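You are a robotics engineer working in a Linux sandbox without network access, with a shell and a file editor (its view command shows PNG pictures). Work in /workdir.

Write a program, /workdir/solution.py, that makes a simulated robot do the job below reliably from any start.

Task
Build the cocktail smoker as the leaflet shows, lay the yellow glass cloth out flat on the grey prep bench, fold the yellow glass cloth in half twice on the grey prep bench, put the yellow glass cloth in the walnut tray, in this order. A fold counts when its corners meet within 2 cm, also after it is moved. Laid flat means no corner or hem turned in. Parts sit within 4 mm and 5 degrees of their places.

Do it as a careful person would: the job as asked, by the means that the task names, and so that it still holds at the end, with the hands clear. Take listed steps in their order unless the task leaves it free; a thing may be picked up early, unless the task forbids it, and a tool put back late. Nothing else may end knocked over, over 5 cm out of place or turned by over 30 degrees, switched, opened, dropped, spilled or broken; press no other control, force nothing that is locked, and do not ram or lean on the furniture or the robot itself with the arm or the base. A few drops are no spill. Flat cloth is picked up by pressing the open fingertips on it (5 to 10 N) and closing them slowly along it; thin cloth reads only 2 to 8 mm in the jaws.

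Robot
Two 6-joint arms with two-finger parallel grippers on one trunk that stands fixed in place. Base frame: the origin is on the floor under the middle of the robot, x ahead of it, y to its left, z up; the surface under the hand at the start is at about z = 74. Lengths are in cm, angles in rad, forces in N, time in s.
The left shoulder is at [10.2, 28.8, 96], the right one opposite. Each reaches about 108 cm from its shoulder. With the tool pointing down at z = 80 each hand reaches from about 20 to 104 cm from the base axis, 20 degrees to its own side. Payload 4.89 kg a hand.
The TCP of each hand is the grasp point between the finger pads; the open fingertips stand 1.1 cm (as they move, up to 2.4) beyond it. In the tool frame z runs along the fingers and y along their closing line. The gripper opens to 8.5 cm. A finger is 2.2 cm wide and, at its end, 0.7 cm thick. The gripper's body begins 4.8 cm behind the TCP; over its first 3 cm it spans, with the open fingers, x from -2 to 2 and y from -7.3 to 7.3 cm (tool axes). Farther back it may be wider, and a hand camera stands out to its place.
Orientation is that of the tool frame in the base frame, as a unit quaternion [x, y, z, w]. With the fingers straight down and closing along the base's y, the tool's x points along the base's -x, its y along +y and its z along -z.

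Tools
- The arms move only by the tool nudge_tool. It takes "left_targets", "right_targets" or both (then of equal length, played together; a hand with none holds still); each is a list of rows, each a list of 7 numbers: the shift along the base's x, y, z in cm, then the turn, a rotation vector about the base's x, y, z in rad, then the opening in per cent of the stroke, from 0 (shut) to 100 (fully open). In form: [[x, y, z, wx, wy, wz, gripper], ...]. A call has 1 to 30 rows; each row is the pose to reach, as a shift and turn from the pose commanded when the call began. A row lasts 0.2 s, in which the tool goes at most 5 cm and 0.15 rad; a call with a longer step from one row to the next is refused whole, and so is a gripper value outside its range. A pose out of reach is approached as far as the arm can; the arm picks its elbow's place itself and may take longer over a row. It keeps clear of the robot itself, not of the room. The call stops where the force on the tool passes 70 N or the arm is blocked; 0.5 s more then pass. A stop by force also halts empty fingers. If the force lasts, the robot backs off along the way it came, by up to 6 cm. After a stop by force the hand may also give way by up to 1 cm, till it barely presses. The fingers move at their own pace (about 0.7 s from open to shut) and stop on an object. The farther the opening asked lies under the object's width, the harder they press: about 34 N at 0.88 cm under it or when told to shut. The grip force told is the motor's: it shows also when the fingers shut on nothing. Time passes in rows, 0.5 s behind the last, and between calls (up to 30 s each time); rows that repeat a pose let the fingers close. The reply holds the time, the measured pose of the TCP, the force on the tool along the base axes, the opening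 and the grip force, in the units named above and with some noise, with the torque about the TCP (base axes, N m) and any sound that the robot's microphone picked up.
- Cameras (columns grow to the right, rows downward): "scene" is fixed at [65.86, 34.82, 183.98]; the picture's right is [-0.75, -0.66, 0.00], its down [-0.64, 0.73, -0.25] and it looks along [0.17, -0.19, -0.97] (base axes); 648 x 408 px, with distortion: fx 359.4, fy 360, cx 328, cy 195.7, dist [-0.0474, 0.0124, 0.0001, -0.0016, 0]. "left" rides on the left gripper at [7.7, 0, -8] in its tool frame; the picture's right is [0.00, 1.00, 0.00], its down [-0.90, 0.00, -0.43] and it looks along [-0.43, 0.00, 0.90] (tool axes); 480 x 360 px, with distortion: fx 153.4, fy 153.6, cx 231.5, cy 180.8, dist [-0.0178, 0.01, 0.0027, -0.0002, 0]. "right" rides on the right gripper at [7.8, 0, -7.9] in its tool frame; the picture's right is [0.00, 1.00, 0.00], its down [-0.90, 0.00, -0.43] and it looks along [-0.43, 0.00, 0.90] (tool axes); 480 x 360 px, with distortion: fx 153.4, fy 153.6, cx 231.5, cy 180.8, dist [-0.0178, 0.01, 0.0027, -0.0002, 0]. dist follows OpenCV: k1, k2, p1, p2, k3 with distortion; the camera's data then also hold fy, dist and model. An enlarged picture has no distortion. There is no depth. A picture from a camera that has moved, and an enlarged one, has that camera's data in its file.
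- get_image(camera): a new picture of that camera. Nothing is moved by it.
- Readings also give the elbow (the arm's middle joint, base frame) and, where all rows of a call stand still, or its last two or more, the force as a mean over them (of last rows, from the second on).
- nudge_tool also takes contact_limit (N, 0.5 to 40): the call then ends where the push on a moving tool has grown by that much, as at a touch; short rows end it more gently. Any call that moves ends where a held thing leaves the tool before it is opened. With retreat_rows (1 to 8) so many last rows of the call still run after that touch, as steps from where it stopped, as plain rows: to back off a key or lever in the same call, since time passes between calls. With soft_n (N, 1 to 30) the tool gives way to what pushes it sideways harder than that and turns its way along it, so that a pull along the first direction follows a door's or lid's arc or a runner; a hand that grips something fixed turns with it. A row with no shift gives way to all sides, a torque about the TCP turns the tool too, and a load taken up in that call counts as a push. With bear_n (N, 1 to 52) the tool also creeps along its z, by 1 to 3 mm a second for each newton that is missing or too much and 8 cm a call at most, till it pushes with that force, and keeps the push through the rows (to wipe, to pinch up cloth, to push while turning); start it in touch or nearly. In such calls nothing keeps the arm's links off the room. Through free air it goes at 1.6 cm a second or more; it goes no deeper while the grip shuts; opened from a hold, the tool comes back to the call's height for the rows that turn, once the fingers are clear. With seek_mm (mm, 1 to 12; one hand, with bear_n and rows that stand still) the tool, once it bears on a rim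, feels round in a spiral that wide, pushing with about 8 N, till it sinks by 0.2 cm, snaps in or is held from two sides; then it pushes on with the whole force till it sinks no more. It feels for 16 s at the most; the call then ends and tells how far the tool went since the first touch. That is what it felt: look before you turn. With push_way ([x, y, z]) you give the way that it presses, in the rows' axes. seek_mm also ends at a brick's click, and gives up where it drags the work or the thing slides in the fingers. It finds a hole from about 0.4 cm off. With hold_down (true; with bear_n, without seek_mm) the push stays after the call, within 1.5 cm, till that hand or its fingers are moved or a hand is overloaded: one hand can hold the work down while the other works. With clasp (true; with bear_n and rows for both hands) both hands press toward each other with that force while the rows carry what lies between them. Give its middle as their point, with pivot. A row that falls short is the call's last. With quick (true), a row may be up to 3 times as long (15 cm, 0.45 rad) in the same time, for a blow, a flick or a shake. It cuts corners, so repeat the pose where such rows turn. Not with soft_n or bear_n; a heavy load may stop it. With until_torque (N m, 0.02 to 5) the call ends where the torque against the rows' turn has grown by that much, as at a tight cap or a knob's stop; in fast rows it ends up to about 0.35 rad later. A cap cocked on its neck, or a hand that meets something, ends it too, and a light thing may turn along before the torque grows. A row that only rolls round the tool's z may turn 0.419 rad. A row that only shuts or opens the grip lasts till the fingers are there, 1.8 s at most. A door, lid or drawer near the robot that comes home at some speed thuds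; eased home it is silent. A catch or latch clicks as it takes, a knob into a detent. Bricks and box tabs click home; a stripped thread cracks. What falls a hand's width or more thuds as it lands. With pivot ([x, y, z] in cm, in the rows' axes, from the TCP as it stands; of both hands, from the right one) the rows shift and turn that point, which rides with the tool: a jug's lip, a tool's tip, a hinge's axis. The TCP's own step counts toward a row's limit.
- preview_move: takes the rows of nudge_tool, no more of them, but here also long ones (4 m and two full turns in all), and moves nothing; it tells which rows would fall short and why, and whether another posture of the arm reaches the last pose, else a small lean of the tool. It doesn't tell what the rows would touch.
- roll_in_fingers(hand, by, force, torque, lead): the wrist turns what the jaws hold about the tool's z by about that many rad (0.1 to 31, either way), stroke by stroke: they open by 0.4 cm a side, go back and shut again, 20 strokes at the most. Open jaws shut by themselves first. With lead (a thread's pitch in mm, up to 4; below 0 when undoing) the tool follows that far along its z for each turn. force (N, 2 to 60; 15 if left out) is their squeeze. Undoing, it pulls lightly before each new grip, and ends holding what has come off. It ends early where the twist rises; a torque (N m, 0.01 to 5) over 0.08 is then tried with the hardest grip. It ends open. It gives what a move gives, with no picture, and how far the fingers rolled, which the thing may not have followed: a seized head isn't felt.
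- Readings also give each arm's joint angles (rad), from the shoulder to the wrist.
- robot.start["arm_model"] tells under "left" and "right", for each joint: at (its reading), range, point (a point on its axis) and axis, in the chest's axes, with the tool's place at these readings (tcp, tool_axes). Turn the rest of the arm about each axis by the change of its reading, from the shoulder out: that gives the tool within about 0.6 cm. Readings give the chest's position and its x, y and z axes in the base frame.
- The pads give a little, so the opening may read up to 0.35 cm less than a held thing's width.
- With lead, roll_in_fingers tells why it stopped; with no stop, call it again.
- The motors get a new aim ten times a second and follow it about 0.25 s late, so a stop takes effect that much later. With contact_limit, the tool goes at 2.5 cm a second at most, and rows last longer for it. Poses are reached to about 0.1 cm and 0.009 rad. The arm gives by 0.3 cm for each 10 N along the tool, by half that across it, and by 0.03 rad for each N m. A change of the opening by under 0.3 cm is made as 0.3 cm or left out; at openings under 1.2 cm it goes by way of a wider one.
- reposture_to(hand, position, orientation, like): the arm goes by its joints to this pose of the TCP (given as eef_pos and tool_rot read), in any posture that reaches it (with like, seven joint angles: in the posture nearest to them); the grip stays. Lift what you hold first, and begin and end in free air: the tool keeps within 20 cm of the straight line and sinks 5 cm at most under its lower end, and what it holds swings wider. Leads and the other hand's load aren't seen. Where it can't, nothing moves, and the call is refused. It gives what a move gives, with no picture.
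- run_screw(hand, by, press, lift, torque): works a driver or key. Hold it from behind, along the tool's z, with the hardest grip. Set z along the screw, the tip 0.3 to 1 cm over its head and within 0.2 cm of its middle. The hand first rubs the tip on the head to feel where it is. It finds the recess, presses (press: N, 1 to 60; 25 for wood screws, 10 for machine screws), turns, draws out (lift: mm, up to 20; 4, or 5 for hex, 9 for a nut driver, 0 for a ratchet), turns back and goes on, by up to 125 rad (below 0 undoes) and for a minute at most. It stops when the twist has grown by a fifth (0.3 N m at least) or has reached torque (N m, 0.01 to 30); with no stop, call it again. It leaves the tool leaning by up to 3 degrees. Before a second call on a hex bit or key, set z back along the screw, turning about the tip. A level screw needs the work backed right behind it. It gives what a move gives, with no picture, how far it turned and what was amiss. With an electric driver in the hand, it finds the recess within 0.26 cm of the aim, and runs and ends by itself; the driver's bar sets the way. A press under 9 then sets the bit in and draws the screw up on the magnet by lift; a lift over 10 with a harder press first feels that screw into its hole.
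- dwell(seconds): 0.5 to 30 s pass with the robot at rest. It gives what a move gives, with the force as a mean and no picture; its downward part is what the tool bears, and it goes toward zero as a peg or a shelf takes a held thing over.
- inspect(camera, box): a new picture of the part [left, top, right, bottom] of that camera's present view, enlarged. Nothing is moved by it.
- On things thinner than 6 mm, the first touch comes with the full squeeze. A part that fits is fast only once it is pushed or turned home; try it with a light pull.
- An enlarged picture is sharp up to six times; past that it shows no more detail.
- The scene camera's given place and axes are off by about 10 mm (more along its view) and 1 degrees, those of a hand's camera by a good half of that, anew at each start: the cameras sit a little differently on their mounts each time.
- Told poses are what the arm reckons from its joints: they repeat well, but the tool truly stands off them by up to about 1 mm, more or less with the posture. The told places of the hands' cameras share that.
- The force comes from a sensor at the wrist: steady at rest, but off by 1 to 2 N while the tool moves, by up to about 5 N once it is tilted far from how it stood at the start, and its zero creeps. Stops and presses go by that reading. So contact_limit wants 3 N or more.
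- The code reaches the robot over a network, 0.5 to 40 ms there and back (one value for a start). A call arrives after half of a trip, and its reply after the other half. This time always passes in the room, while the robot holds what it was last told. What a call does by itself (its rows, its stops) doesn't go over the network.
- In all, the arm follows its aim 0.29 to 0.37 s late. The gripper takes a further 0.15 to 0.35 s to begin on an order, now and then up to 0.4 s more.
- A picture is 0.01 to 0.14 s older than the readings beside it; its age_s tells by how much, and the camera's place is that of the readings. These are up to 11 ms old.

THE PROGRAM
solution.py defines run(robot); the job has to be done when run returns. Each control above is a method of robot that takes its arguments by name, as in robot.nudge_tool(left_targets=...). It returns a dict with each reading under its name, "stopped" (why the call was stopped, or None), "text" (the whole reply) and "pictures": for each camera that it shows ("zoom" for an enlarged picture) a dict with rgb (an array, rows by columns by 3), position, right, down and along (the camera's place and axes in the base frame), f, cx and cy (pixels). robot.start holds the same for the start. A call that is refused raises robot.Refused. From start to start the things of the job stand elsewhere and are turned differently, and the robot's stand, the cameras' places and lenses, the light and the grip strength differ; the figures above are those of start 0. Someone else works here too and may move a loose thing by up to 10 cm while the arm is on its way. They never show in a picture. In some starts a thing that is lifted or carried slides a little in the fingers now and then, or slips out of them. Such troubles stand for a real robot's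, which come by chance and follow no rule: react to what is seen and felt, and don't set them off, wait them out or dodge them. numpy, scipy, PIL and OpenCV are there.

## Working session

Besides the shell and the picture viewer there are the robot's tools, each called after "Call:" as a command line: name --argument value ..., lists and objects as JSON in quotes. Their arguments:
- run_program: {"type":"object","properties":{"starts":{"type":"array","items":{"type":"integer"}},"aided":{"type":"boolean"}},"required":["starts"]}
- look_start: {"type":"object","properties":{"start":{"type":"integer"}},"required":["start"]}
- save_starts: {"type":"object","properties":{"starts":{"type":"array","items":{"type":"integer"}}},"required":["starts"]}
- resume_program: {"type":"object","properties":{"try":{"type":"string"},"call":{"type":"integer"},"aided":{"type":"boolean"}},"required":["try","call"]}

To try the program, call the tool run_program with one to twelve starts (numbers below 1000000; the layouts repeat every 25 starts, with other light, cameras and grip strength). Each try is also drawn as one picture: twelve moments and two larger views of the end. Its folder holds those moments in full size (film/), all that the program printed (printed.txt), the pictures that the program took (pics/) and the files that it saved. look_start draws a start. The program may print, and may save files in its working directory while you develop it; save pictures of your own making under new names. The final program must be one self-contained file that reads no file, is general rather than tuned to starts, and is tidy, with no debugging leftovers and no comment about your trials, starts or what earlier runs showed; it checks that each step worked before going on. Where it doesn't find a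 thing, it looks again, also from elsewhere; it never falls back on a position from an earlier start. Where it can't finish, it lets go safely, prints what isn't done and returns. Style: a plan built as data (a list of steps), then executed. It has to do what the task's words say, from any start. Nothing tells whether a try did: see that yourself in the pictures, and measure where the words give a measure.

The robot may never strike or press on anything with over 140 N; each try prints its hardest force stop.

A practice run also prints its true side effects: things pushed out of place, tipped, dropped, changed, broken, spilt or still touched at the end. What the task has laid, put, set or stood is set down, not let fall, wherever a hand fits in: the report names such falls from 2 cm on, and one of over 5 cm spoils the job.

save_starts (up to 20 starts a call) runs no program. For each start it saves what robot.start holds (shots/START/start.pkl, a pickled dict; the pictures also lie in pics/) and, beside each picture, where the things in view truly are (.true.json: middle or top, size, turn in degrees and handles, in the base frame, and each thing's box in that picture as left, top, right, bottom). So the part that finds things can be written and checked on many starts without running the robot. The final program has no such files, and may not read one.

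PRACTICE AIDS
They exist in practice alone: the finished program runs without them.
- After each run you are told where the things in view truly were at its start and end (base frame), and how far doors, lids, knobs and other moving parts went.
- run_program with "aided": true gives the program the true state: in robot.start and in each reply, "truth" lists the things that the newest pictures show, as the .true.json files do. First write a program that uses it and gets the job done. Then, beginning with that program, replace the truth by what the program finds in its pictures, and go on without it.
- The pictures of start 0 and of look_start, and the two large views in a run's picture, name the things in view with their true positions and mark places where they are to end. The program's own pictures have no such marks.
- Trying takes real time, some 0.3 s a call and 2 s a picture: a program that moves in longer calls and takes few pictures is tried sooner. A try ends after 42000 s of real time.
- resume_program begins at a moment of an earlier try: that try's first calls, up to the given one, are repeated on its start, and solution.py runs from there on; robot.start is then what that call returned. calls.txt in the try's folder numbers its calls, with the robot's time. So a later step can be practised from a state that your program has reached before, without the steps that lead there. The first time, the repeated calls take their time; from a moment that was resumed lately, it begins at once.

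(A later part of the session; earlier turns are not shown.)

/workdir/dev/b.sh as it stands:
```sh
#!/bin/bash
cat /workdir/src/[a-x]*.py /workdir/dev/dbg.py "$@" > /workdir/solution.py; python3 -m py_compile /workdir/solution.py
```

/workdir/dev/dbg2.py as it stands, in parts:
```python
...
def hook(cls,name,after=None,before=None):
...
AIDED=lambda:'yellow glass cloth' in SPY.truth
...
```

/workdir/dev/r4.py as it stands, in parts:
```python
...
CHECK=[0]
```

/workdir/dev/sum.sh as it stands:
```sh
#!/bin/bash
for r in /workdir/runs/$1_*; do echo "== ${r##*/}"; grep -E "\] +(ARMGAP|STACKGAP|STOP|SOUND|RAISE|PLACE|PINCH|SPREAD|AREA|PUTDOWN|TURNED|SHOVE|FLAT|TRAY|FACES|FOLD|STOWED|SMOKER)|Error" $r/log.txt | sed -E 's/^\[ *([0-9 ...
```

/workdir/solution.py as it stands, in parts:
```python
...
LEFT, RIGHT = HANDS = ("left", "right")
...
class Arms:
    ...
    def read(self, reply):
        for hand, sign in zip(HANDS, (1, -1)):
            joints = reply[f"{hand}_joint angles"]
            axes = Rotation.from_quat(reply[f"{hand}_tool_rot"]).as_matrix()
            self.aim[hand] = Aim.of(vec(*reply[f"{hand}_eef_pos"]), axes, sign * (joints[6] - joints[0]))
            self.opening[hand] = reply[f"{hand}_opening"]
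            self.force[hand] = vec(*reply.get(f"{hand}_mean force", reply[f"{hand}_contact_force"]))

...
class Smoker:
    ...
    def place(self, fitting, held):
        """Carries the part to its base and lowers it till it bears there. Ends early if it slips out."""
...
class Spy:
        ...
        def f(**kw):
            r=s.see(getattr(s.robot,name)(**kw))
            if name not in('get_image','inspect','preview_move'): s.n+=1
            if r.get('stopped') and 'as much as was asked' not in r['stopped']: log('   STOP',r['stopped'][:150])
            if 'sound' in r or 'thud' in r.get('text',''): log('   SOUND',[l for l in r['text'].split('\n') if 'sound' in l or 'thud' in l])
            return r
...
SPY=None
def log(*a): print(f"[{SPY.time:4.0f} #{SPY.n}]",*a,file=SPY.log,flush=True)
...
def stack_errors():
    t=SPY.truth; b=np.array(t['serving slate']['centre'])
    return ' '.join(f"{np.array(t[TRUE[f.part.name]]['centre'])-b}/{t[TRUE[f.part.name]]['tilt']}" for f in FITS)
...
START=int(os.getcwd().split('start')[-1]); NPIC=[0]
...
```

Call:
run_program --starts '[9,109,6,0,1,10,4]' --aided true

```text
start 9: the program ran to its end; ended at 92 s after 33 calls; force stops 0; side effects: none; picture: runs/058_start9/film.png
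truly, at the start (base frame, cm): serving slate middle [71.8, 42.8, 75.1], turned -59.0 degrees; small rocks glass middle [94.7, 63.1, 77.8], turned -27.0 degrees; oak smoker top middle [95.9, 38.7, 76.6], turned 148.0 degrees; steel burner cup middle [86.5, 59.1, 76.2], turned 89.0 degrees; dark smoker lid middle [85.5, 39.4, 75.7], turned -90.0 degrees; yellow glass cloth middle [86.9, 13.8, 76.0], its own corners [[89.1, 5.0, 74.1], [77.7, 12.9, 74.4], [75.1, 9.4, 74.4], [100.0, 17.2, 74.1]], 34% lying open; grey prep bench top [101.8, 17.3, 74.0], turned -90.0 degrees; cloth tray top [80.0, -20.4, 74.6], turned -89.0 degrees; walnut tray middle [80.0, -20.4, 75.3], turned -89.0 degrees
truly, at the end (base frame, cm): serving slate middle [71.8, 42.8, 75.1], turned -59.0 degrees; small rocks glass middle [94.7, 63.1, 77.8], turned -27.0 degrees; oak smoker top middle [95.9, 38.7, 76.6], turned 148.0 degrees; steel burner cup middle [86.5, 59.1, 76.2], turned 89.0 degrees; dark smoker lid middle [85.5, 39.4, 75.7], turned -90.0 degrees; yellow glass cloth middle [85.5, 10.7, 74.2], its own corners [[106.2, -0.5, 74.1], [66.9, -3.7, 74.1], [66.3, 23.4, 74.4], [102.9, 22.8, 74.1]], 93% lying open; grey prep bench top [101.8, 17.3, 74.0], turned -90.0 degrees; cloth tray top [80.0, -20.4, 74.6], turned -89.0 degrees; small white bowl middle [70.3, -47.2, 75.4], turned 180.0 degrees; walnut tray middle [80.0, -20.4, 75.3], turned -89.0 degrees; cedar block middle [83.3, -54.2, 78.9], turned -90.0 degrees

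start 109: the program ran to its end; ended at 118 s after 55 calls; force stops 0; side effects: none; picture: runs/058_start109/film.png
truly, at the start (base frame, cm): serving slate middle [71.9, 42.8, 75.1], turned -59.0 degrees; small rocks glass middle [94.8, 63.0, 77.8], turned -27.0 degrees; oak smoker top middle [96.0, 38.7, 76.6], turned 148.0 degrees; steel burner cup middle [86.5, 59.1, 76.2], turned 89.0 degrees; dark smoker lid middle [85.5, 39.4, 75.7], turned -90.0 degrees; yellow glass cloth middle [86.9, 13.7, 76.0], its own corners [[89.1, 5.0, 74.1], [77.7, 12.8, 74.4], [75.1, 9.4, 74.4], [100.0, 17.1, 74.1]], 34% lying open; grey prep bench top [101.8, 17.3, 74.0], turned -90.0 degrees; cloth tray top [80.0, -20.4, 74.6], turned -89.0 degrees; walnut tray middle [80.0, -20.4, 75.3], turned -89.0 degrees
truly, at the end (base frame, cm): serving slate middle [71.9, 42.8, 75.1], turned -59.0 degrees; small rocks glass middle [94.8, 63.0, 77.8], turned -27.0 degrees; oak smoker top middle [96.0, 38.7, 76.6], turned 148.0 degrees; steel burner cup middle [86.5, 59.1, 76.2], turned 89.0 degrees; dark smoker lid middle [85.5, 39.4, 75.7], turned -90.0 degrees; yellow glass cloth middle [84.0, 9.6, 74.1], its own corners [[103.8, -3.8, 74.1], [64.2, -3.6, 74.1], [65.8, 23.5, 74.5], [102.5, 22.9, 74.1]], 98% lying open; grey prep bench top [101.8, 17.3, 74.0], turned -90.0 degrees; cloth tray top [80.0, -20.4, 74.6], turned -89.0 degrees; small white bowl middle [70.3, -47.2, 75.4], turned 180.0 degrees; walnut tray middle [80.0, -20.4, 75.3], turned -89.0 degrees; cedar block middle [83.3, -54.2, 78.9], turned -90.0 degrees

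start 6: the program ran to its end; ended at 94 s after 33 calls; force stops 0; side effects: none; picture: runs/058_start6/film.png
truly, at the start (base frame, cm): serving slate middle [65.1, 29.4, 75.1], turned 158.0 degrees; small rocks glass middle [94.0, 46.1, 78.4], turned 126.0 degrees; oak smoker top middle [90.8, 28.7, 77.0], turned -131.0 degrees; steel burner cup middle [82.8, 42.3, 76.2], turned 160.0 degrees; dark smoker lid middle [79.0, 29.3, 75.9], turned 24.0 degrees; yellow glass cloth middle [81.9, -1.3, 76.0], its own corners [[84.1, -10.0, 74.1], [72.7, -2.2, 74.4], [70.1, -5.6, 74.4], [95.0, 2.1, 74.1]], 34% lying open; grey prep bench top [96.8, 2.3, 74.0], turned -90.0 degrees; cloth tray top [76.7, -34.6, 74.6], turned -86.0 degrees; walnut tray middle [76.7, -34.6, 75.3], turned -86.0 degrees; smoker board middle [84.8, 36.4, 74.4], turned -99.0 degrees
truly, at the end (base frame, cm): serving slate middle [65.1, 29.4, 75.1], turned 158.0 degrees; small rocks glass middle [94.0, 46.1, 78.4], turned 126.0 degrees; oak smoker top middle [90.8, 28.7, 77.0], turned -131.0 degrees; steel burner cup middle [82.8, 42.3, 76.2], turned 160.0 degrees; dark smoker lid middle [79.0, 29.3, 75.9], turned 24.0 degrees; yellow glass cloth middle [79.6, 3.9, 74.2], its own corners [[99.5, -9.3, 74.1], [60.0, -9.6, 74.1], [61.3, 17.6, 74.6], [98.2, 16.6, 74.1]], 96% lying open; grey prep bench top [96.8, 2.3, 74.0], turned -90.0 degrees; cloth tray top [76.7, -34.6, 74.6], turned -86.0 degrees; walnut tray middle [76.7, -34.6, 75.3], turned -86.0 degrees; small white bowl middle [65.3, -62.2, 75.4], turned 180.0 degrees

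start 0: the program ran to its end; ended at 545 s after 176 calls; force stops 0; side effects: none; picture: runs/058_start0/film.png
truly, at the start (base frame, cm): serving slate middle [67.6, 31.7, 75.1], turned -116.0 degrees; small rocks glass middle [90.2, 48.8, 77.8], turned -44.0 degrees; oak smoker top middle [93.7, 28.8, 77.0], turned -179.0 degrees; steel burner cup middle [84.3, 37.9, 76.2], turned -179.0 degrees; dark smoker lid middle [83.4, 31.5, 75.9], turned 87.0 degrees; yellow glass cloth middle [81.9, -1.3, 76.0], its own corners [[84.1, -10.0, 74.1], [72.7, -2.2, 74.4], [70.1, -5.6, 74.4], [95.0, 2.1, 74.1]], 34% lying open; grey prep bench top [96.8, 2.3, 74.0], turned -90.0 degrees; cloth tray top [75.5, -36.6, 74.6], turned -86.0 degrees; walnut tray middle [75.5, -36.6, 75.3], turned -86.0 degrees; smoker board middle [89.4, 33.5, 74.4], turned -89.0 degrees
truly, at the end (base frame, cm): serving slate middle [67.6, 31.7, 75.1], turned -116.0 degrees; small rocks glass middle [90.2, 48.8, 77.8], turned -44.0 degrees; oak smoker top middle [93.7, 28.8, 77.0], turned -179.0 degrees; steel burner cup middle [84.3, 37.9, 76.2], turned -179.0 degrees; dark smoker lid middle [83.4, 31.5, 75.9], turned 87.0 degrees; yellow glass cloth middle [82.6, 10.3, 74.6], its own corners [[61.6, 19.5, 74.3], [96.6, 16.4, 76.0], [99.6, 4.6, 74.1], [69.3, -4.7, 76.5]], 73% lying open; grey prep bench top [96.8, 2.3, 74.0], turned -90.0 degrees; cloth tray top [75.5, -36.6, 74.6], turned -86.0 degrees; walnut tray middle [75.5, -36.6, 75.3], turned -86.0 degrees; smoker board middle [89.4, 33.5, 74.4], turned -89.0 degrees; small white bowl middle [65.3, -62.2, 75.4], turned 180.0 degrees

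start 1: the program ran to its end; ended at 523 s after 171 calls; force stops 0; side effects: none; picture: runs/058_start1/film.png
truly, at the start (base frame, cm): serving slate middle [66.4, 44.3, 75.1], turned 167.0 degrees; small rocks glass middle [85.7, 58.8, 77.8], turned 95.0 degrees; oak smoker top middle [90.9, 35.4, 77.0], turned -159.0 degrees; steel burner cup middle [80.4, 49.0, 76.2], turned -144.0 degrees; dark smoker lid middle [80.7, 42.1, 75.9], turned 68.0 degrees; yellow glass cloth middle [81.9, 8.7, 76.0], its own corners [[84.1, 0.0, 74.1], [72.7, 7.8, 74.4], [70.1, 4.4, 74.4], [95.0, 12.1, 74.1]], 34% lying open; grey prep bench top [96.8, 12.3, 74.0], turned -90.0 degrees; cloth tray top [76.2, -19.1, 74.6], turned -80.0 degrees; walnut tray middle [76.2, -19.1, 75.3], turned -80.0 degrees
truly, at the end (base frame, cm): serving slate middle [66.4, 44.3, 75.1], turned 167.0 degrees; small rocks glass middle [85.7, 58.8, 77.8], turned 95.0 degrees; oak smoker top middle [90.9, 35.4, 77.0], turned -159.0 degrees; steel burner cup middle [80.4, 49.0, 76.2], turned -144.0 degrees; dark smoker lid middle [80.7, 42.1, 75.9], turned 68.0 degrees; yellow glass cloth middle [84.3, 18.9, 74.7], its own corners [[77.6, 11.2, 74.1], [101.9, 23.1, 75.2], [89.4, 0.5, 74.8], [66.3, 29.4, 74.1]], 55% lying open; grey prep bench top [96.8, 12.3, 74.0], turned -90.0 degrees; cloth tray top [76.2, -19.1, 74.6], turned -80.0 degrees; small white bowl middle [65.3, -52.2, 75.4], turned 180.0 degrees; walnut tray middle [76.2, -19.1, 75.3], turned -80.0 degrees; cedar block middle [78.3, -59.2, 78.9], turned -90.0 degrees; smoker board middle [86.8, 44.8, 74.4], turned -90.0 degrees

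start 10: the program ran to its end; ended at 127 s after 47 calls; force stops 0; side effects: none; picture: runs/058_start10/film.png
truly, at the start (base frame, cm): serving slate middle [67.2, 53.3, 75.1], turned 4.0 degrees; small rocks glass middle [86.1, 63.8, 77.8], turned 22.0 degrees; oak smoker top middle [92.3, 42.7, 77.0], turned -8.0 degrees; steel burner cup middle [82.3, 48.8, 76.2], turned 99.0 degrees; dark smoker lid middle [82.5, 40.6, 75.9], turned -144.0 degrees; yellow glass cloth middle [81.9, 13.7, 76.0], its own corners [[84.1, 5.0, 74.1], [72.7, 12.8, 74.4], [70.1, 9.4, 74.4], [95.0, 17.1, 74.1]], 34% lying open; grey prep bench top [96.8, 17.3, 74.0], turned -90.0 degrees; cloth tray top [77.9, -20.2, 74.6], turned -97.0 degrees; smoker board middle [87.2, 47.0, 74.4], turned -97.0 degrees; walnut tray middle [77.9, -20.2, 75.3], turned -97.0 degrees
truly, at the end (base frame, cm): serving slate middle [67.2, 53.3, 75.1], turned 4.0 degrees; small rocks glass middle [86.1, 63.8, 77.8], turned 22.0 degrees; oak smoker top middle [92.3, 42.7, 77.0], turned -8.0 degrees; steel burner cup middle [82.3, 48.8, 76.2], turned 99.0 degrees; dark smoker lid middle [82.5, 40.6, 75.9], turned -144.0 degrees; yellow glass cloth middle [78.9, 11.0, 74.2], its own corners [[98.5, -1.8, 74.1], [59.3, -1.4, 74.1], [63.3, 24.8, 74.1], [95.6, 23.8, 75.4]], 92% lying open; grey prep bench top [96.8, 17.3, 74.0], turned -90.0 degrees; cloth tray top [77.9, -20.2, 74.6], turned -97.0 degrees; small white bowl middle [65.3, -47.2, 75.4], turned 180.0 degrees; cedar block middle [78.3, -54.2, 78.9], turned -90.0 degrees; walnut tray middle [77.9, -20.2, 75.3], turned -97.0 degrees

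start 4: the program ran to its end; ended at 422 s after 140 calls; force stops 0; side effects: none; picture: runs/058_start4/film.png
truly, at the start (base frame, cm): serving slate middle [65.4, 30.4, 75.1], turned 33.0 degrees; small rocks glass middle [93.4, 38.5, 78.7], turned 74.0 degrees; oak smoker top middle [96.1, 25.8, 76.7], turned 45.0 degrees; steel burner cup middle [82.5, 40.6, 76.2], turned 174.0 degrees; dark smoker lid middle [77.6, 27.8, 75.6], turned -9.0 degrees; yellow glass cloth middle [81.9, -1.3, 76.0], its own corners [[84.1, -10.0, 74.1], [72.7, -2.2, 74.4], [70.1, -5.6, 74.4], [95.0, 2.1, 74.1]], 34% lying open; grey prep bench top [96.8, 2.3, 74.0], turned -90.0 degrees; cloth tray top [77.4, -28.6, 74.6], turned -82.0 degrees; walnut tray middle [77.4, -28.6, 75.3], turned -82.0 degrees; smoker board middle [87.1, 35.7, 74.4], turned -96.0 degrees
truly, at the end (base frame, cm): serving slate middle [65.4, 30.4, 75.1], turned 33.0 degrees; small rocks glass middle [93.4, 38.5, 78.7], turned 74.0 degrees; oak smoker top middle [96.1, 25.8, 76.7], turned 45.0 degrees; steel burner cup middle [82.5, 40.6, 76.2], turned 174.0 degrees; dark smoker lid middle [77.6, 27.8, 75.6], turned -9.0 degrees; yellow glass cloth middle [81.8, 3.4, 74.8], its own corners [[72.5, -15.6, 74.1], [68.7, 19.1, 74.2], [88.6, 18.2, 74.1], [97.2, -8.7, 74.1]], 71% lying open; grey prep bench top [96.8, 2.3, 74.0], turned -90.0 degrees; cloth tray top [77.4, -28.6, 74.6], turned -82.0 degrees; walnut tray middle [77.4, -28.6, 75.3], turned -82.0 degrees; small white bowl middle [65.3, -62.2, 75.4], turned 180.0 degrees
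```

```bash
cd /workdir; dev/sum.sh 058 60 | sed 's/SHOVE[^;]*;/sh;/g' | cut -c1-900
```

```text
== 058_start0
pr0.28c2@1.1;AREA 228;pr0.33c3@1.3;pl9.9;pl0.07c0@3.5;ARMGAP (2.6, 'grip', 'cam');pl0.28c0@1.1;SPREAD;AREA 501;pr0.25c3@2.1;pl9.9;pl9.9;pl0.35c0@2.2;SPREAD;AREA 567;pr0.28c1@0.2;pl9.9;pl9.9;pl0.93c3@3.7;SPREAD;AREA 647;pr0.25c0@1.1;pl9.9;pl9.9;pl0.65c1@2.6;SPREAD;AREA 794;
== 058_start1
pr0.27c2@0.9;AREA 193;pr0.24c0@3.2;pl9.9;pl9.9;pl0.27c0@0.9;SPREAD;AREA 431;pr0.24c3@1.0;pl9.9;pl9.9;pl0.37c2@8.5;SPREAD;AREA 781;pr0.27c0@1.1;pl9.9;pl9.9;pl0.2c3@4.4;SPREAD;AREA 621;pr0.27c3@1.5;pl9.9;pl9.9;pl0.37c1@4.1;SPREAD;AREA 580;
== 058_start10
pr0.28c2@0.9;AREA 212;pr0.32c2@1.9;pl0.24c3@1.1;SPREAD;AREA 987;
== 058_start109
PLACE 61.79999999999987 [-7.75 34.43] [84.05 10. 74. ];AREA 376;pr0.29c2@0.5;pl0.23c3@0.6;SPREAD;AREA 1040;
== 058_start4
pr0.29c2@1.0;AREA 199;pr0.45c3@0.7;pl9.9;pl0.29c0@1.1;SPREAD;AREA 411;pr0.35c3@2.3;pl9.9;pl9.9;pl0.35c3@1.7;SPREAD;AREA 429;pr0.19c1@1.9;pl9.9;pl9.9;pl0.29c2@2.0;SPREAD;AREA 754;RAISE take_corner ;RAISE spread ;PD;AREA 759;
== 058_start6
AREA 373;pr0.28c2@0.8;pl0.19c3@1.8;SPREAD;AREA 1029;
== 058_start9
AREA 369;pr0.27c2@1.0;pl0.21c3@2.0;SPREAD;AREA 1000;
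```

```bash
cd /workdir; cat > dev/r17.py <<'EOF'
_run=run
def added(s,r,f): log('ADDED',f.part.name)
hook(Smoker,'add',added)
hook(Smoker,'pick',lambda s,r,f,p:log('PICK',f.part.name,r is not None))
def built(s):
    SPY.get_image(camera='scene'); log('SMOKER',stack_errors() if AIDED() else ''); CHECK[0]=1
hook(Cloth,'choose_place',lambda s,r:pickle.dump((s.arms.mount[LEFT],s.edge,s.room,s.stack,s.place.middle),open(f'/workdir/dev/state_{START}.pkl','wb')),built)
def run(robot):
    global SPY
    robot=SPY=Spy(robot)
    try: _run(robot)
    except Exception as e: print('CRASH',repr(e)); log(traceback.format_exc())
EOF
echo '{}' > dev/par.json; dev/b.sh dev/r4.py dev/dbg2.py dev/r17.py; python3 -c "
exec(open('solution.py').read().split('import time, traceback')[0]); print('ok')"
```

```text
ok
```

Call:
run_program --starts '[3,7,11,13,15,16,18,19,21,22]' --aided true

```text
start 3: the program ran to its end; ended at 1511 s after 637 calls; force stops 0; side effects: none; picture: runs/059_start3/film.png
truly, at the start (base frame, cm): serving slate middle [65.5, 27.3, 75.1], turned -97.0 degrees; small rocks glass middle [96.6, 39.6, 78.4], turned 5.0 degrees; oak smoker top middle [95.0, 26.7, 77.0], turned -162.0 degrees; steel burner cup middle [81.0, 44.5, 75.4], turned -129.0 degrees; dark smoker lid middle [82.3, 34.0, 75.9], turned -13.0 degrees; yellow glass cloth middle [81.9, -1.2, 76.0], its own corners [[84.1, -10.0, 74.1], [72.7, -2.1, 74.4], [70.1, -5.6, 74.4], [95.0, 2.2, 74.1]], 34% lying open; grey prep bench top [96.8, 2.3, 74.0], turned -90.0 degrees; cloth tray top [77.9, -37.1, 74.6], turned -88.0 degrees; smoker board middle [87.0, 33.0, 74.4], turned -83.0 degrees
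truly, at the end (base frame, cm): serving slate middle [65.5, 27.3, 75.1], turned -97.0 degrees; small rocks glass middle [65.5, 27.2, 79.2], turned 6.0 degrees; oak smoker top middle [65.5, 27.2, 84.2], turned -162.0 degrees; dark smoker lid middle [65.5, 27.2, 87.3], turned -11.0 degrees; yellow glass cloth middle [69.8, -3.8, 73.4], its own corners [[54.9, 9.4, 67.6], [88.0, 9.7, 74.1], [88.5, -17.5, 74.1], [58.4, -16.2, 67.8]], 85% lying open; grey prep bench top [96.8, 2.3, 74.0], turned -90.0 degrees; cloth tray top [77.9, -37.1, 74.6], turned -88.0 degrees; walnut tray middle [77.9, -37.1, 75.3], turned -88.0 degrees; small white bowl middle [65.3, -62.2, 75.4], turned 180.0 degrees; smoker board middle [87.0, 33.0, 74.4], turned -83.0 degrees
Couldn't lay the cloth out flat: the cloth doesn't lie flat.
Not done: lay the cloth out flat; fold the cloth in half; fold the cloth in half again; put the cloth in the tray

start 7: the program ran to its end; ended at 711 s after 325 calls; force stops 0; side effects: none; picture: runs/059_start7/film.png
truly, at the start (base frame, cm): serving slate middle [66.4, 44.5, 75.1], turned 89.0 degrees; small rocks glass middle [89.0, 63.5, 77.8], turned -42.0 degrees; oak smoker top middle [96.2, 39.5, 77.0], turned 148.0 degrees; steel burner cup middle [84.3, 52.6, 76.2], turned 171.0 degrees; dark smoker lid middle [80.2, 40.8, 75.9], turned 170.0 degrees; yellow glass cloth middle [81.9, 13.7, 76.0], its own corners [[84.1, 5.0, 74.1], [72.7, 12.8, 74.4], [70.1, 9.4, 74.4], [95.0, 17.1, 74.1]], 34% lying open; grey prep bench top [96.8, 17.3, 74.0], turned -90.0 degrees; cloth tray top [75.3, -16.5, 74.6], turned -96.0 degrees; walnut tray middle [75.3, -16.5, 75.3], turned -96.0 degrees; smoker board middle [88.5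, 47.4, 74.4], turned -99.0 degrees
truly, at the end (base frame, cm): serving slate middle [66.4, 44.5, 75.1], turned 89.0 degrees; small rocks glass middle [66.4, 44.5, 79.2], turned -47.0 degrees; oak smoker top middle [66.5, 44.5, 84.2], turned 135.0 degrees; dark smoker lid middle [66.5, 44.6, 87.3], turned 158.0 degrees; yellow glass cloth middle [74.1, -16.5, 75.0], its own corners [[64.5, -22.0, 75.5], [64.9, -22.4, 75.4], [64.4, -22.5, 75.3], [64.2, -22.8, 74.8]], 26% lying open; grey prep bench top [96.8, 17.3, 74.0], turned -90.0 degrees; cloth tray top [75.3, -16.5, 74.6], turned -96.0 degrees; small white bowl middle [65.3, -47.2, 75.4], turned 180.0 degrees; cedar block middle [78.3, -54.2, 78.9], turned -90.0 degrees; walnut tray middle [75.3, -16.5, 75.3], turned -96.0 degrees; smoker board middle [88.5, 47.4, 74.4], turned -99.0 degrees
The job is done.

start 11: the program ran to its end; ended at 707 s after 320 calls; force stops 0; side effects: none; picture: runs/059_start11/film.png
truly, at the start (base frame, cm): serving slate middle [66.9, 54.8, 75.1], turned -33.0 degrees; small rocks glass middle [93.5, 63.1, 78.7], turned 91.0 degrees; oak smoker top middle [94.2, 48.8, 77.0], turned -177.0 degrees; steel burner cup middle [82.8, 59.9, 76.2], turned -169.0 degrees; dark smoker lid middle [81.2, 48.6, 75.9], turned 0.0 degrees; yellow glass cloth middle [82.0, 18.7, 76.0], its own corners [[84.1, 10.0, 74.1], [72.7, 17.8, 74.4], [70.1, 14.4, 74.4], [95.0, 22.1, 74.1]], 34% lying open; grey prep bench top [96.8, 22.3, 74.0], turned -90.0 degrees; cloth tray top [77.1, -17.6, 74.6], turned -88.0 degrees
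truly, at the end (base frame, cm): serving slate middle [66.9, 54.8, 75.1], turned -33.0 degrees; small rocks glass middle [67.0, 54.8, 79.2], turned 91.0 degrees; yellow glass cloth middle [76.8, -17.2, 75.0], its own corners [[68.3, -24.5, 75.5], [68.7, -24.9, 75.3], [69.0, -25.2, 75.2], [68.9, -25.4, 74.7]], 27% lying open; grey prep bench top [96.8, 22.3, 74.0], turned -90.0 degrees; cloth tray top [77.1, -17.6, 74.6], turned -88.0 degrees; small white bowl middle [65.3, -42.2, 75.4], turned 180.0 degrees; cedar block middle [78.3, -49.2, 78.9], turned -90.0 degrees; walnut tray middle [77.1, -17.6, 75.3], turned -88.0 degrees; smoker board middle [86.3, 55.9, 74.4], turned -93.0 degrees
The job is done.

start 13: the program ran to its end; ended at 690 s after 307 calls; force stops 0; side effects: none; picture: runs/059_start13/film.png
truly, at the start (base frame, cm): serving slate middle [68.5, 44.1, 75.1], turned 103.0 degrees; small rocks glass middle [91.9, 58.7, 78.7], turned 71.0 degrees; oak smoker top middle [93.6, 41.3, 77.0], turned -69.0 degrees; steel burner cup middle [84.0, 52.8, 76.2], turned -170.0 degrees; dark smoker lid middle [83.6, 46.7, 75.9], turned -170.0 degrees; yellow glass cloth middle [81.9, 13.7, 76.0], its own corners [[84.1, 5.0, 74.1], [72.7, 12.8, 74.4], [70.1, 9.4, 74.4], [95.0, 17.1, 74.1]], 34% lying open; grey prep bench top [96.8, 17.3, 74.0], turned -90.0 degrees; cloth tray top [77.3, -23.7, 74.6], turned -81.0 degrees; walnut tray middle [77.3, -23.7, 75.3], turned -81.0 degrees
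truly, at the end (base frame, cm): serving slate middle [68.5, 44.1, 75.1], turned 103.0 degrees; small rocks glass middle [68.4, 44.0, 79.2], turned 71.0 degrees; oak smoker top middle [68.4, 44.0, 84.2], turned -70.0 degrees; dark smoker lid middle [68.6, 44.0, 87.3], turned -170.0 degrees; yellow glass cloth middle [76.9, -24.9, 75.0], its own corners [[69.0, -32.6, 76.3], [69.6, -32.7, 76.1], [69.3, -32.9, 76.1], [69.9, -32.8, 74.7]], 27% lying open; grey prep bench top [96.8, 17.3, 74.0], turned -90.0 degrees; cloth tray top [77.3, -23.7, 74.6], turned -81.0 degrees; small white bowl middle [65.3, -47.2, 75.4], turned 180.0 degrees; cedar block middle [78.3, -54.2, 78.9], turned -90.0 degrees; walnut tray middle [77.3, -23.7, 75.3], turned -81.0 degrees; smoker board middle [89.7, 49.3, 74.4], turned -80.0 degrees
The job is done.

start 15: the program ran to its end; ended at 687 s after 316 calls; force stops 0; side effects: none; picture: runs/059_start15/film.png
truly, at the start (base frame, cm): serving slate middle [67.3, 31.6, 75.1], turned -65.0 degrees; small rocks glass middle [93.8, 53.9, 77.8], turned -91.0 degrees; oak smoker top middle [93.0, 30.3, 77.0], turned -47.0 degrees; steel burner cup middle [82.4, 48.2, 76.2], turned 99.0 degrees; dark smoker lid middle [82.8, 38.9, 75.9], turned -118.0 degrees; yellow glass cloth middle [81.9, 3.7, 76.0], its own corners [[84.1, -5.0, 74.1], [72.7, 2.8, 74.4], [70.1, -0.6, 74.4], [95.0, 7.1, 74.1]], 34% lying open; grey prep bench top [96.8, 7.3, 74.0], turned -90.0 degrees; cloth tray top [76.8, -29.6, 74.6], turned -92.0 degrees; walnut tray middle [76.8, -29.6, 75.3], turned -92.0 degrees; smoker board middle [88.3, 39.5, 74.4], turned -93.0 degrees
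truly, at the end (base frame, cm): serving slate middle [67.3, 31.6, 75.1], turned -65.0 degrees; small rocks glass middle [67.3, 31.6, 79.2], turned -92.0 degrees; oak smoker top middle [67.3, 31.6, 84.2], turned -46.0 degrees; dark smoker lid middle [67.3, 31.5, 87.3], turned -118.0 degrees; yellow glass cloth middle [75.8, -30.8, 75.0], its own corners [[66.5, -36.0, 75.5], [67.1, -36.8, 75.1], [65.9, -36.6, 75.3], [65.7, -37.4, 74.8]], 27% lying open; grey prep bench top [96.8, 7.3, 74.0], turned -90.0 degrees; cloth tray top [76.8, -29.6, 74.6], turned -92.0 degrees; walnut tray middle [76.8, -29.6, 75.3], turned -92.0 degrees; small white bowl middle [65.3, -57.2, 75.4], turned 180.0 degrees; smoker board middle [88.3, 39.5, 74.4], turned -93.0 degrees; cedar block middle [78.3, -64.2, 78.9], turned -90.0 degrees
The job is done.

start 16: the program ran to its end; ended at 684 s after 309 calls; force stops 0; side effects: none; picture: runs/059_start16/film.png
truly, at the start (base frame, cm): serving slate middle [68.1, 55.5, 75.1], turned 99.0 degrees; small rocks glass middle [93.2, 62.0, 78.6], turned -43.0 degrees; oak smoker top middle [94.5, 48.8, 77.0], turned -171.0 degrees; steel burner cup middle [81.9, 61.6, 76.2], turned -119.0 degrees; dark smoker lid middle [83.3, 53.4, 75.9], turned -143.0 degrees; yellow glass cloth middle [81.9, 18.8, 76.0], its own corners [[84.1, 10.0, 74.1], [72.7, 17.9, 74.4], [70.1, 14.4, 74.4], [95.0, 22.2, 74.1]], 34% lying open; grey prep bench top [96.8, 22.3, 74.0], turned -90.0 degrees; cloth tray top [75.9, -18.0, 74.6], turned -90.0 degrees; walnut tray middle [75.9, -18.0, 75.3], turned -90.0 degrees
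truly, at the end (base frame, cm): serving slate middle [68.1, 55.5, 75.1], turned 99.0 degrees; small rocks glass middle [68.1, 55.5, 79.2], turned -43.0 degrees; oak smoker top middle [68.1, 55.5, 84.2], turned -167.0 degrees; dark smoker lid middle [68.1, 55.6, 87.3], turned -141.0 degrees; yellow glass cloth middle [69.1, -16.6, 75.0], its own corners [[61.7, -8.2, 75.4], [61.5, -8.2, 75.1], [61.5, -8.3, 74.8], [61.3, -8.6, 74.7]], 26% lying open; grey prep bench top [96.8, 22.3, 74.0], turned -90.0 degrees; cloth tray top [75.9, -18.0, 74.6], turned -90.0 degrees; small white bowl middle [65.3, -42.2, 75.4], turned 180.0 degrees; cedar block middle [78.3, -49.2, 78.9], turned -90.0 degrees; walnut tray middle [75.9, -18.0, 75.3], turned -90.0 degrees; smoker board middle [87.1, 53.4, 74.4], turned -93.0 degrees
The job is done.

start 18: the program ran to its end; ended at 692 s after 307 calls; force stops 0; side effects: none; picture: runs/059_start18/film.png
truly, at the start (base frame, cm): serving slate middle [67.0, 40.6, 75.1], turned 93.0 degrees; small rocks glass middle [95.5, 54.9, 78.4], turned 109.0 degrees; oak smoker top middle [93.7, 35.5, 77.0], turned 110.0 degrees; steel burner cup middle [82.0, 47.9, 76.2], turned -178.0 degrees; dark smoker lid middle [83.6, 35.4, 75.9], turned -119.0 degrees; yellow glass cloth middle [81.9, 8.7, 76.0], its own corners [[84.1, 0.0, 74.1], [72.7, 7.8, 74.4], [70.1, 4.4, 74.4], [95.0, 12.1, 74.1]], 34% lying open; grey prep bench top [96.8, 12.3, 74.0], turned -90.0 degrees; cloth tray top [77.3, -29.1, 74.6], turned -91.0 degrees; walnut tray middle [77.3, -29.1, 75.3], turned -91.0 degrees
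truly, at the end (base frame, cm): serving slate middle [67.0, 40.6, 75.1], turned 93.0 degrees; small rocks glass middle [67.1, 40.6, 79.2], turned 48.0 degrees; oak smoker top middle [67.1, 40.6, 84.2], turned 109.0 degrees; dark smoker lid middle [67.1, 40.5, 87.3], turned -119.0 degrees; yellow glass cloth middle [76.3, -29.9, 75.0], its own corners [[67.0, -35.2, 75.9], [67.1, -36.1, 75.4], [67.1, -36.3, 75.3], [66.8, -36.5, 74.7]], 26% lying open; grey prep bench top [96.8, 12.3, 74.0], turned -90.0 degrees; cloth tray top [77.3, -29.1, 74.6], turned -91.0 degrees; small white bowl middle [65.3, -52.2, 75.4], turned 180.0 degrees; walnut tray middle [77.3, -29.1, 75.3], turned -91.0 degrees; smoker board middle [87.2, 43.5, 74.4], turned -88.0 degrees; cedar block middle [78.3, -59.2, 78.9], turned -90.0 degrees
The job is done.

start 19: the program ran to its end; ended at 1286 s after 520 calls; force stops 0; side effects: none; picture: runs/059_start19/film.png
truly, at the start (base frame, cm): serving slate middle [66.2, 24.9, 75.1], turned -59.0 degrees; small rocks glass middle [95.0, 42.2, 78.6], turned 177.0 degrees; oak smoker top middle [90.9, 28.7, 77.0], turned -71.0 degrees; steel burner cup middle [83.5, 42.4, 76.2], turned -28.0 degrees; dark smoker lid middle [79.8, 26.6, 75.9], turned -90.0 degrees; yellow glass cloth middle [81.9, -1.3, 76.0], its own corners [[84.1, -10.0, 74.1], [72.7, -2.2, 74.4], [70.1, -5.6, 74.4], [95.0, 2.1, 74.1]], 34% lying open; grey prep bench top [96.8, 2.3, 74.0], turned -90.0 degrees; cloth tray top [75.6, -33.1, 74.6], turned -97.0 degrees; smoker board middle [86.1, 35.0, 74.4], turned -91.0 degrees; walnut tray middle [75.6, -33.1, 75.3], turned -97.0 degrees
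truly, at the end (base frame, cm): serving slate middle [66.2, 24.9, 75.1], turned -59.0 degrees; small rocks glass middle [66.2, 24.8, 79.2], turned 177.0 degrees; oak smoker top middle [66.1, 24.8, 84.2], turned -71.0 degrees; dark smoker lid middle [66.1, 24.8, 87.3], turned -60.0 degrees; yellow glass cloth middle [79.7, 0.6, 75.0], its own corners [[57.7, 10.3, 74.3], [85.6, -10.7, 74.1], [99.9, 6.4, 75.8], [70.7, -13.1, 74.9]], 50% lying open; grey prep bench top [96.8, 2.3, 74.0], turned -90.0 degrees; cloth tray top [75.6, -33.1, 74.6], turned -97.0 degrees; walnut tray middle [75.6, -33.1, 75.3], turned -97.0 degrees; smoker board middle [86.1, 35.0, 74.4], turned -91.0 degrees; small white bowl middle [65.3, -62.2, 75.4], turned 180.0 degrees
Couldn't lay the cloth out flat: the cloth doesn't lie flat.
Not done: lay the cloth out flat; fold the cloth in half; fold the cloth in half again; put the cloth in the tray

start 21: the program ran to its end; ended at 917 s after 406 calls; force stops 0; side effects: none; picture: runs/059_start21/film.png
truly, at the start (base frame, cm): serving slate middle [66.9, 30.9, 75.1], turned 134.0 degrees; small rocks glass middle [94.8, 44.9, 78.6], turned 131.0 degrees; oak smoker top middle [91.4, 31.2, 77.0], turned -179.0 degrees; steel burner cup middle [82.1, 34.8, 76.2], turned 106.0 degrees; dark smoker lid middle [80.2, 26.4, 75.9], turned -23.0 degrees; yellow glass cloth middle [81.9, -1.3, 76.0], its own corners [[84.1, -10.0, 74.1], [72.7, -2.2, 74.4], [70.1, -5.6, 74.4], [95.0, 2.1, 74.1]], 34% lying open; grey prep bench top [96.8, 2.3, 74.0], turned -90.0 degrees; cloth tray top [79.3, -32.8, 74.6], turned -91.0 degrees; walnut tray middle [79.3, -32.8, 75.3], turned -91.0 degrees
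truly, at the end (base frame, cm): serving slate middle [66.9, 30.9, 75.1], turned 134.0 degrees; small rocks glass middle [66.9, 30.9, 79.2], turned 131.0 degrees; oak smoker top middle [66.9, 30.9, 84.2], turned -179.0 degrees; dark smoker lid middle [66.9, 30.9, 87.3], turned -39.0 degrees; yellow glass cloth middle [78.8, -32.2, 75.0], its own corners [[69.7, -38.9, 75.6], [69.9, -39.4, 75.0], [70.5, -39.6, 74.9], [70.5, -39.9, 74.7]], 27% lying open; grey prep bench top [96.8, 2.3, 74.0], turned -90.0 degrees; cloth tray top [79.3, -32.8, 74.6], turned -91.0 degrees; walnut tray middle [79.3, -32.8, 75.3], turned -91.0 degrees; smoker board middle [87.1, 35.9, 74.4], turned -89.0 degrees; small white bowl middle [65.3, -62.2, 75.4], turned 180.0 degrees
The job is done.

start 22: the program ran to its end; ended at 715 s after 327 calls; force stops 0; side effects: none; picture: runs/059_start22/film.png
truly, at the start (base frame, cm): serving slate middle [65.7, 30.8, 75.1], turned 14.0 degrees; small rocks glass middle [91.0, 47.7, 77.8], turned -98.0 degrees; oak smoker top middle [95.2, 26.5, 77.0], turned 170.0 degrees; steel burner cup middle [86.5, 28.6, 76.2], turned 143.0 degrees; dark smoker lid middle [79.5, 25.9, 75.9], turned 78.0 degrees; yellow glass cloth middle [81.9, -1.3, 76.0], its own corners [[84.1, -10.0, 74.1], [72.7, -2.2, 74.4], [70.1, -5.6, 74.4], [95.0, 2.1, 74.1]], 34% lying open; grey prep bench top [96.8, 2.3, 74.0], turned -90.0 degrees; cloth tray top [77.7, -29.1, 74.6], turned -91.0 degrees; smoker board middle [85.8, 33.0, 74.4], turned -81.0 degrees; walnut tray middle [77.7, -29.1, 75.3], turned -91.0 degrees
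truly, at the end (base frame, cm): serving slate middle [65.7, 30.8, 75.1], turned 14.0 degrees; small rocks glass middle [65.8, 30.8, 79.2], turned -98.0 degrees; oak smoker top middle [65.8, 30.8, 84.2], turned 170.0 degrees; dark smoker lid middle [65.8, 30.9, 87.3], turned 63.0 degrees; yellow glass cloth middle [77.7, -28.8, 75.0], its own corners [[68.7, -35.4, 75.5], [69.0, -35.6, 75.1], [69.3, -36.0, 75.0], [69.3, -36.6, 74.7]], 26% lying open; grey prep bench top [96.8, 2.3, 74.0], turned -90.0 degrees; cloth tray top [77.7, -29.1, 74.6], turned -91.0 degrees; walnut tray middle [77.7, -29.1, 75.3], turned -91.0 degrees; smoker board middle [85.8, 33.0, 74.4], turned -81.0 degrees; small white bowl middle [65.3, -62.2, 75.4], turned 180.0 degrees
The job is done.
```

```bash
cd /workdir; dev/sum.sh 059 130 | sed -E 's/SHOVE[^;]*;/sh;/g; s/TURNED [^;]*;/T;/g; s/FACES True [^;]*;//g; s/TRAY[^;]*;//; s/PLACE [0-9.]*/P/; s/z\[0 1 2 3\]//g' | cut -c1-900
```

```text
== 059_start11
STOP stopped in row 5 (left hand): the held thing left the tool; the commanded pose is now the measured one;SMOKER [0.1 0. 4.1]/0 [0.1 -0.1 9.1]/0 [0. -0.1 11. ]/0 [0.1 -0.2 12.2]/0;P [-3.71 45.8 ] [79.25 13.44 74. ];AREA 368;pr0.23c2@1.2;pl0.17c3@1.8;SPREAD;AREA 1037;AREA 1037;sh;T;AREA 1083;sh;T;FLAT 1087 m0.48 [0.2 0. 0.3 0.1 0.4 -0. ] z[0. 0. 0. 0.4];AREA 1087;sh;FOLD [-0.1 0.2 0.5] [0.2 0. 0.7] [27.84 19.79];sh;FOLD [0.1 -0.2] [0. -0.7] [-0.1 -0.9]  1.1 [20.34 14.03];sh;STOWED [0.1 0.2] [-0.2 0.5] [-0.6 0.9]  1.3;PD;
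== 059_start13
SMOKER [-0.1 -0.1 4.1]/0 [-0.1 -0.1 9.1]/0 [0. -0.1 11. ]/0 [0.1 -0.1 12.2]/0;P [-8.9 35.57] [78.95 10. 74. ];AREA 366;pr0.23c2@0.7;pl0.29c3@1.0;SPREAD;AREA 1038;AREA 1038;sh;T;AREA 1088;sh;T;FLAT 1086 m0.65 [0.1 0. 0.3 -0. 0.4 -0.2] z[0. 0. 0. 0.];AREA 1086;sh;FOLD [-0.7 0.1 0.2] [-0.5 -1.1 1.7] [27.9 19.55];sh;FOLD [-0.4 0.3] [-0.4 0.5] [-0.5 -0.2]  1.0 [20.4 13.76];sh;STOWED [-0.6 -0.1] [-0.3 0.1] [-0.9 0.2]  1.8;PD;
== 059_start15
SMOKER [0. 0. 4.1]/0 [0. 0. 9.1]/0 [0. -0.1 11. ]/0 [0. -0.1 12.2]/0;P [-17.05 23.05] [78.95 5.9 74. ];AREA 367;pr0.23c2@0.7;pl0.29c3@2.0;SPREAD;AREA 1055;AREA 1055;sh;T;sh;AREA 1084;sh;T;FLAT 1087 m0.63 [0.2 -0.2 -0.3 0.5 0.2 -0.1] z[0. 0. -0.1 0. ];AREA 1087;sh;FOLD [-0.6 -0.3 0.1] [0.1 -0.9 0.7] [27.93 19.6 ];sh;FOLD [-0.7 0. ] [-0.1 0.8] [-0.9 0. ] z[0 2 1 3] 1.2 [20.44 13.73];sh;STOWED [0.2 0.8] [1.4 0.6] [0.8 1.4] z[0 2 1 3] 1.8;PD;
== 059_start16
SMOKER [0. 0. 4.1]/0 [0. 0. 9.1]/0 [0. 0. 11.]/0 [0. 0.1 12.2]/0;P [-3.26 44. ] [78.95 13.89 74. ];AREA 369;pr0.28c2@1.2;pl0.24c3@2.2;SPREAD;AREA 1012;AREA 1012;sh;T;AREA 1090;sh;T;FLAT 1091 m0.52 [0.2 -0.1 0. 0. 0.4 -0.3] z[0. 0. 0. 0.1];AREA 1091;sh;FOLD [0.1 0.4 0.4] [0.1 -0.6 1.4] [27.74 19.75];sh;FOLD [0. -0.5] [0.1 -1. ] [0.2 -1.1]  1.4 [20.32 13.94];sh;STOWED [0.2 0.3] [0.2 0.4] [0.4 0.4]  0.9;PD;
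== 059_start18
SMOKER [0.1 0. 4.1]/0 [0.1 0. 9.1]/0 [0.1 -0.1 10.9]/0 [0.1 -0.1 12.2]/0;P [-14.24 32.09] [79.1 10. 74. ];AREA 363;pr0.29c2@0.7;pl0.21c3@2.0;SPREAD;AREA 1011;AREA 1011;sh;T;AREA 1080;sh;T;FLAT 1081 m0.44 [0.2 -0.1 0.4 0.1 0.4 -0. ] z[0. 0. 0. 0.3];AREA 1081;sh;FOLD [-0.3 0.1 0.2] [-1.3 -0.6 1.7] [27.61 19.55];sh;FOLD [-0.5 0.2] [-0.5 0.1] [-1.6 -0.1]  2.6 [20.23 13.93];sh;STOWED [0.3 0.2] [0.3 0.4] [0.2 1.3]  1.8;PD;
== 059_start19
SMOKER [0. -0.1 4.1]/0 [-0.1 -0.1 9.1]/0 [-0.1 -0.1 11. ]/0 [-0.1 -0.1 12.2]/0;P [-19.45 16.45] [78.95 -0.7 74. ];AREA 368;pr0.28c2@0.8;pl0.23c3@1.0;SPREAD;AREA 1008;AREA 1008;sh;T;sh;AREA 1083;sh;STACKGAP (2.9, 'left', 'cam');T;sh;AREA 1083;AREA 1083;sh;STACKGAP (2.9, 'left', 'cam');T;sh;AREA 1087;sh;STACKGAP (2.9, 'left', 'cam');T;AREA 998;AREA 998;sh;AREA 942;sh;RAISE bring_to_edge ;RAISE turn_over ;PD;AREA 877;AREA 877;sh;RAISE bring_to_edge ;RAISE turn_over ;PD;AREA 811;pr0.23c2@9.6;pl9.9;pl9.9;pl0.37c0@3.4;SPREAD;AREA 407;pr0.23c2@0.8;pl9.9;pl0.28c3@5.1;SPREAD;AREA 664;pr0.23c1@2.0;pl9.9;pl9.9;pl0.76c3@1.8;SPREAD;AREA 510;pr0.21c0@1.0;pl9.9;pl9.9;pl0.23c2@0.8;SPREAD;AREA 533;pr0.85c1@2.5;STOP stopped in row 5 (right hand): the held thing left the tool; the commanded pose is now the measured one;RAISE spread ;PD;RAISE lay_flat Trouble("the cloth doesn't lie flat");PD;
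== 059_start21
SMOKER [0. 0. 4.1]/0 [0. 0. 9.1]/0 [0. 0. 11.]/0 [0. 0. 12.2]/0;P [-20.35 22.41] [79.25 5.26 74. ];AREA 368;pr0.28c2@0.8;pl0.2c3@1.5;SPREAD;AREA 1034;AREA 1034;sh;T;sh;AREA 1075;sh;T;sh;AREA 1079;AREA 1079;sh;T;sh;AREA 1084;sh;T;FLAT 1054 m0.82 [-0.1 -1. 0.4 -0.1 -0.5 -0.2] z[0. -0.8 -1.7 0.1];sh;AREA 1081;sh;FOLD [-0.3 0. 0.2] [0.1 -1.1 1.5] [27.98 19.55];sh;FOLD [-0.3 -0.1] [-0.1 -1.1] [-0.4 -1.4]  1.5 [20.61 14.03];sh;STOWED [0. 0.3] [-0.6 0.5] [-0.8 1. ]  1.6;PD;
== 059_start22
SMOKER [0.1 0. 4.1]/0 [0.1 0. 9.1]/0 [0.1 0. 11. ]/0 [0.1 0.1 12.2]/0;P [-16.75 22.3 ] [79.25 5.15 74. ];AREA 367;pr0.27c2@0.5;pl0.24c3@0.7;SPREAD;AREA 1047;AREA 1047;sh;T;sh;AREA 1077;sh;T;FLAT 1066 m0.97 [-0.1 -1.1 0.3 -0.1 -0.4 -0.4] z[0. -0.8 -1.5 0. ];sh;AREA 1078;sh;FOLD [-0.4 0.1 0.2] [0.4 -1.1 1.3] [27.95 19.57];sh;FOLD [-0.3 -0.3] [-0.5 -0.6] [-0.4 -1.1]  1.4 [20.53 14.06];sh;STOWED [0. 0.6] [-0.3 1. ] [-0.6 1.2]  1.6;PD;
== 059_start3
SMOKER [0. -0.1 4.1]/0 [0. -0.1 9.1]/0 [0. -0.1 11. ]/0 [0. -0.1 12.2]/0;P [-24.7 18.66] [78.95 1.51 74. ];AREA 366;pr0.29c2@0.6;pl0.22c3@2.0;SPREAD;AREA 1031;AREA 1031;sh;T;sh;AREA 1073;sh;T;sh;AREA 1076;AREA 1076;sh;T;AREA 990;sh;AREA 945;sh;RAISE bring_to_edge ;RAISE turn_over ;PD;AREA 876;AREA 876;sh;RAISE bring_to_edge ;RAISE turn_over ;PD;AREA 812;pr0.22c3@9.6;pl9.9;pl0.22c1@1.8;SPREAD;AREA 645;pr0.29c0@1.3;pl9.9;pl9.9;pl0.47c2@2.7;SPREAD;AREA 585;pr0.29c0@1.2;pl9.9;pl9.9;pl0.32c2@2.5;SPREAD;AREA 284;pr0.29c0@1.0;pl9.9;pl9.9;ARMGAP (3.0, 'grip', 'cam');pl0.25c1@2.7;SPREAD;AREA 646;pr0.29c1@2.1;pl9.9;pl9.9;pl0.29c0@3.7;SPREAD;AREA 902;AREA 902;sh;sh;AREA 982;sh;sh;AREA 1008;sh;FACES False [2.02, 2.02] ;sh;AREA 1015;sh;T;AREA 946;sh;RAISE bring_to_edge ;RAISE turn_over ;PD;RAISE lay_flat Trouble("the cloth doesn't lie flat");PD;
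== 059_start7
SMOKER [0. 0. 4.1]/0 [0.1 0. 9.1]/0 [0.1 0. 11. ]/0 [0.1 0.1 12.2]/0;P [-2.95 36.03] [79.1 14.2 74. ];AREA 367;pr0.28c2@1.1;pl0.16c3@2.0;SPREAD;AREA 1032;AREA 1032;sh;T;AREA 1087;sh;T;FLAT 1087 m0.46 [0.2 0. 0.3 0. 0.5 -0.1] z[0. 0. 0. 0.4];AREA 1087;sh;FOLD [-0.4 0.1 0.2] [0.1 -0.2 0.7] [27.9 19.65];sh;FOLD [-0.1 -0.1] [0. 0.2] [-0.1 -0.3]  0.6 [20.31 14.04];sh;STOWED [0.2 0.3] [0.7 0.4] [0.3 0.8]  1.1;PD;
```

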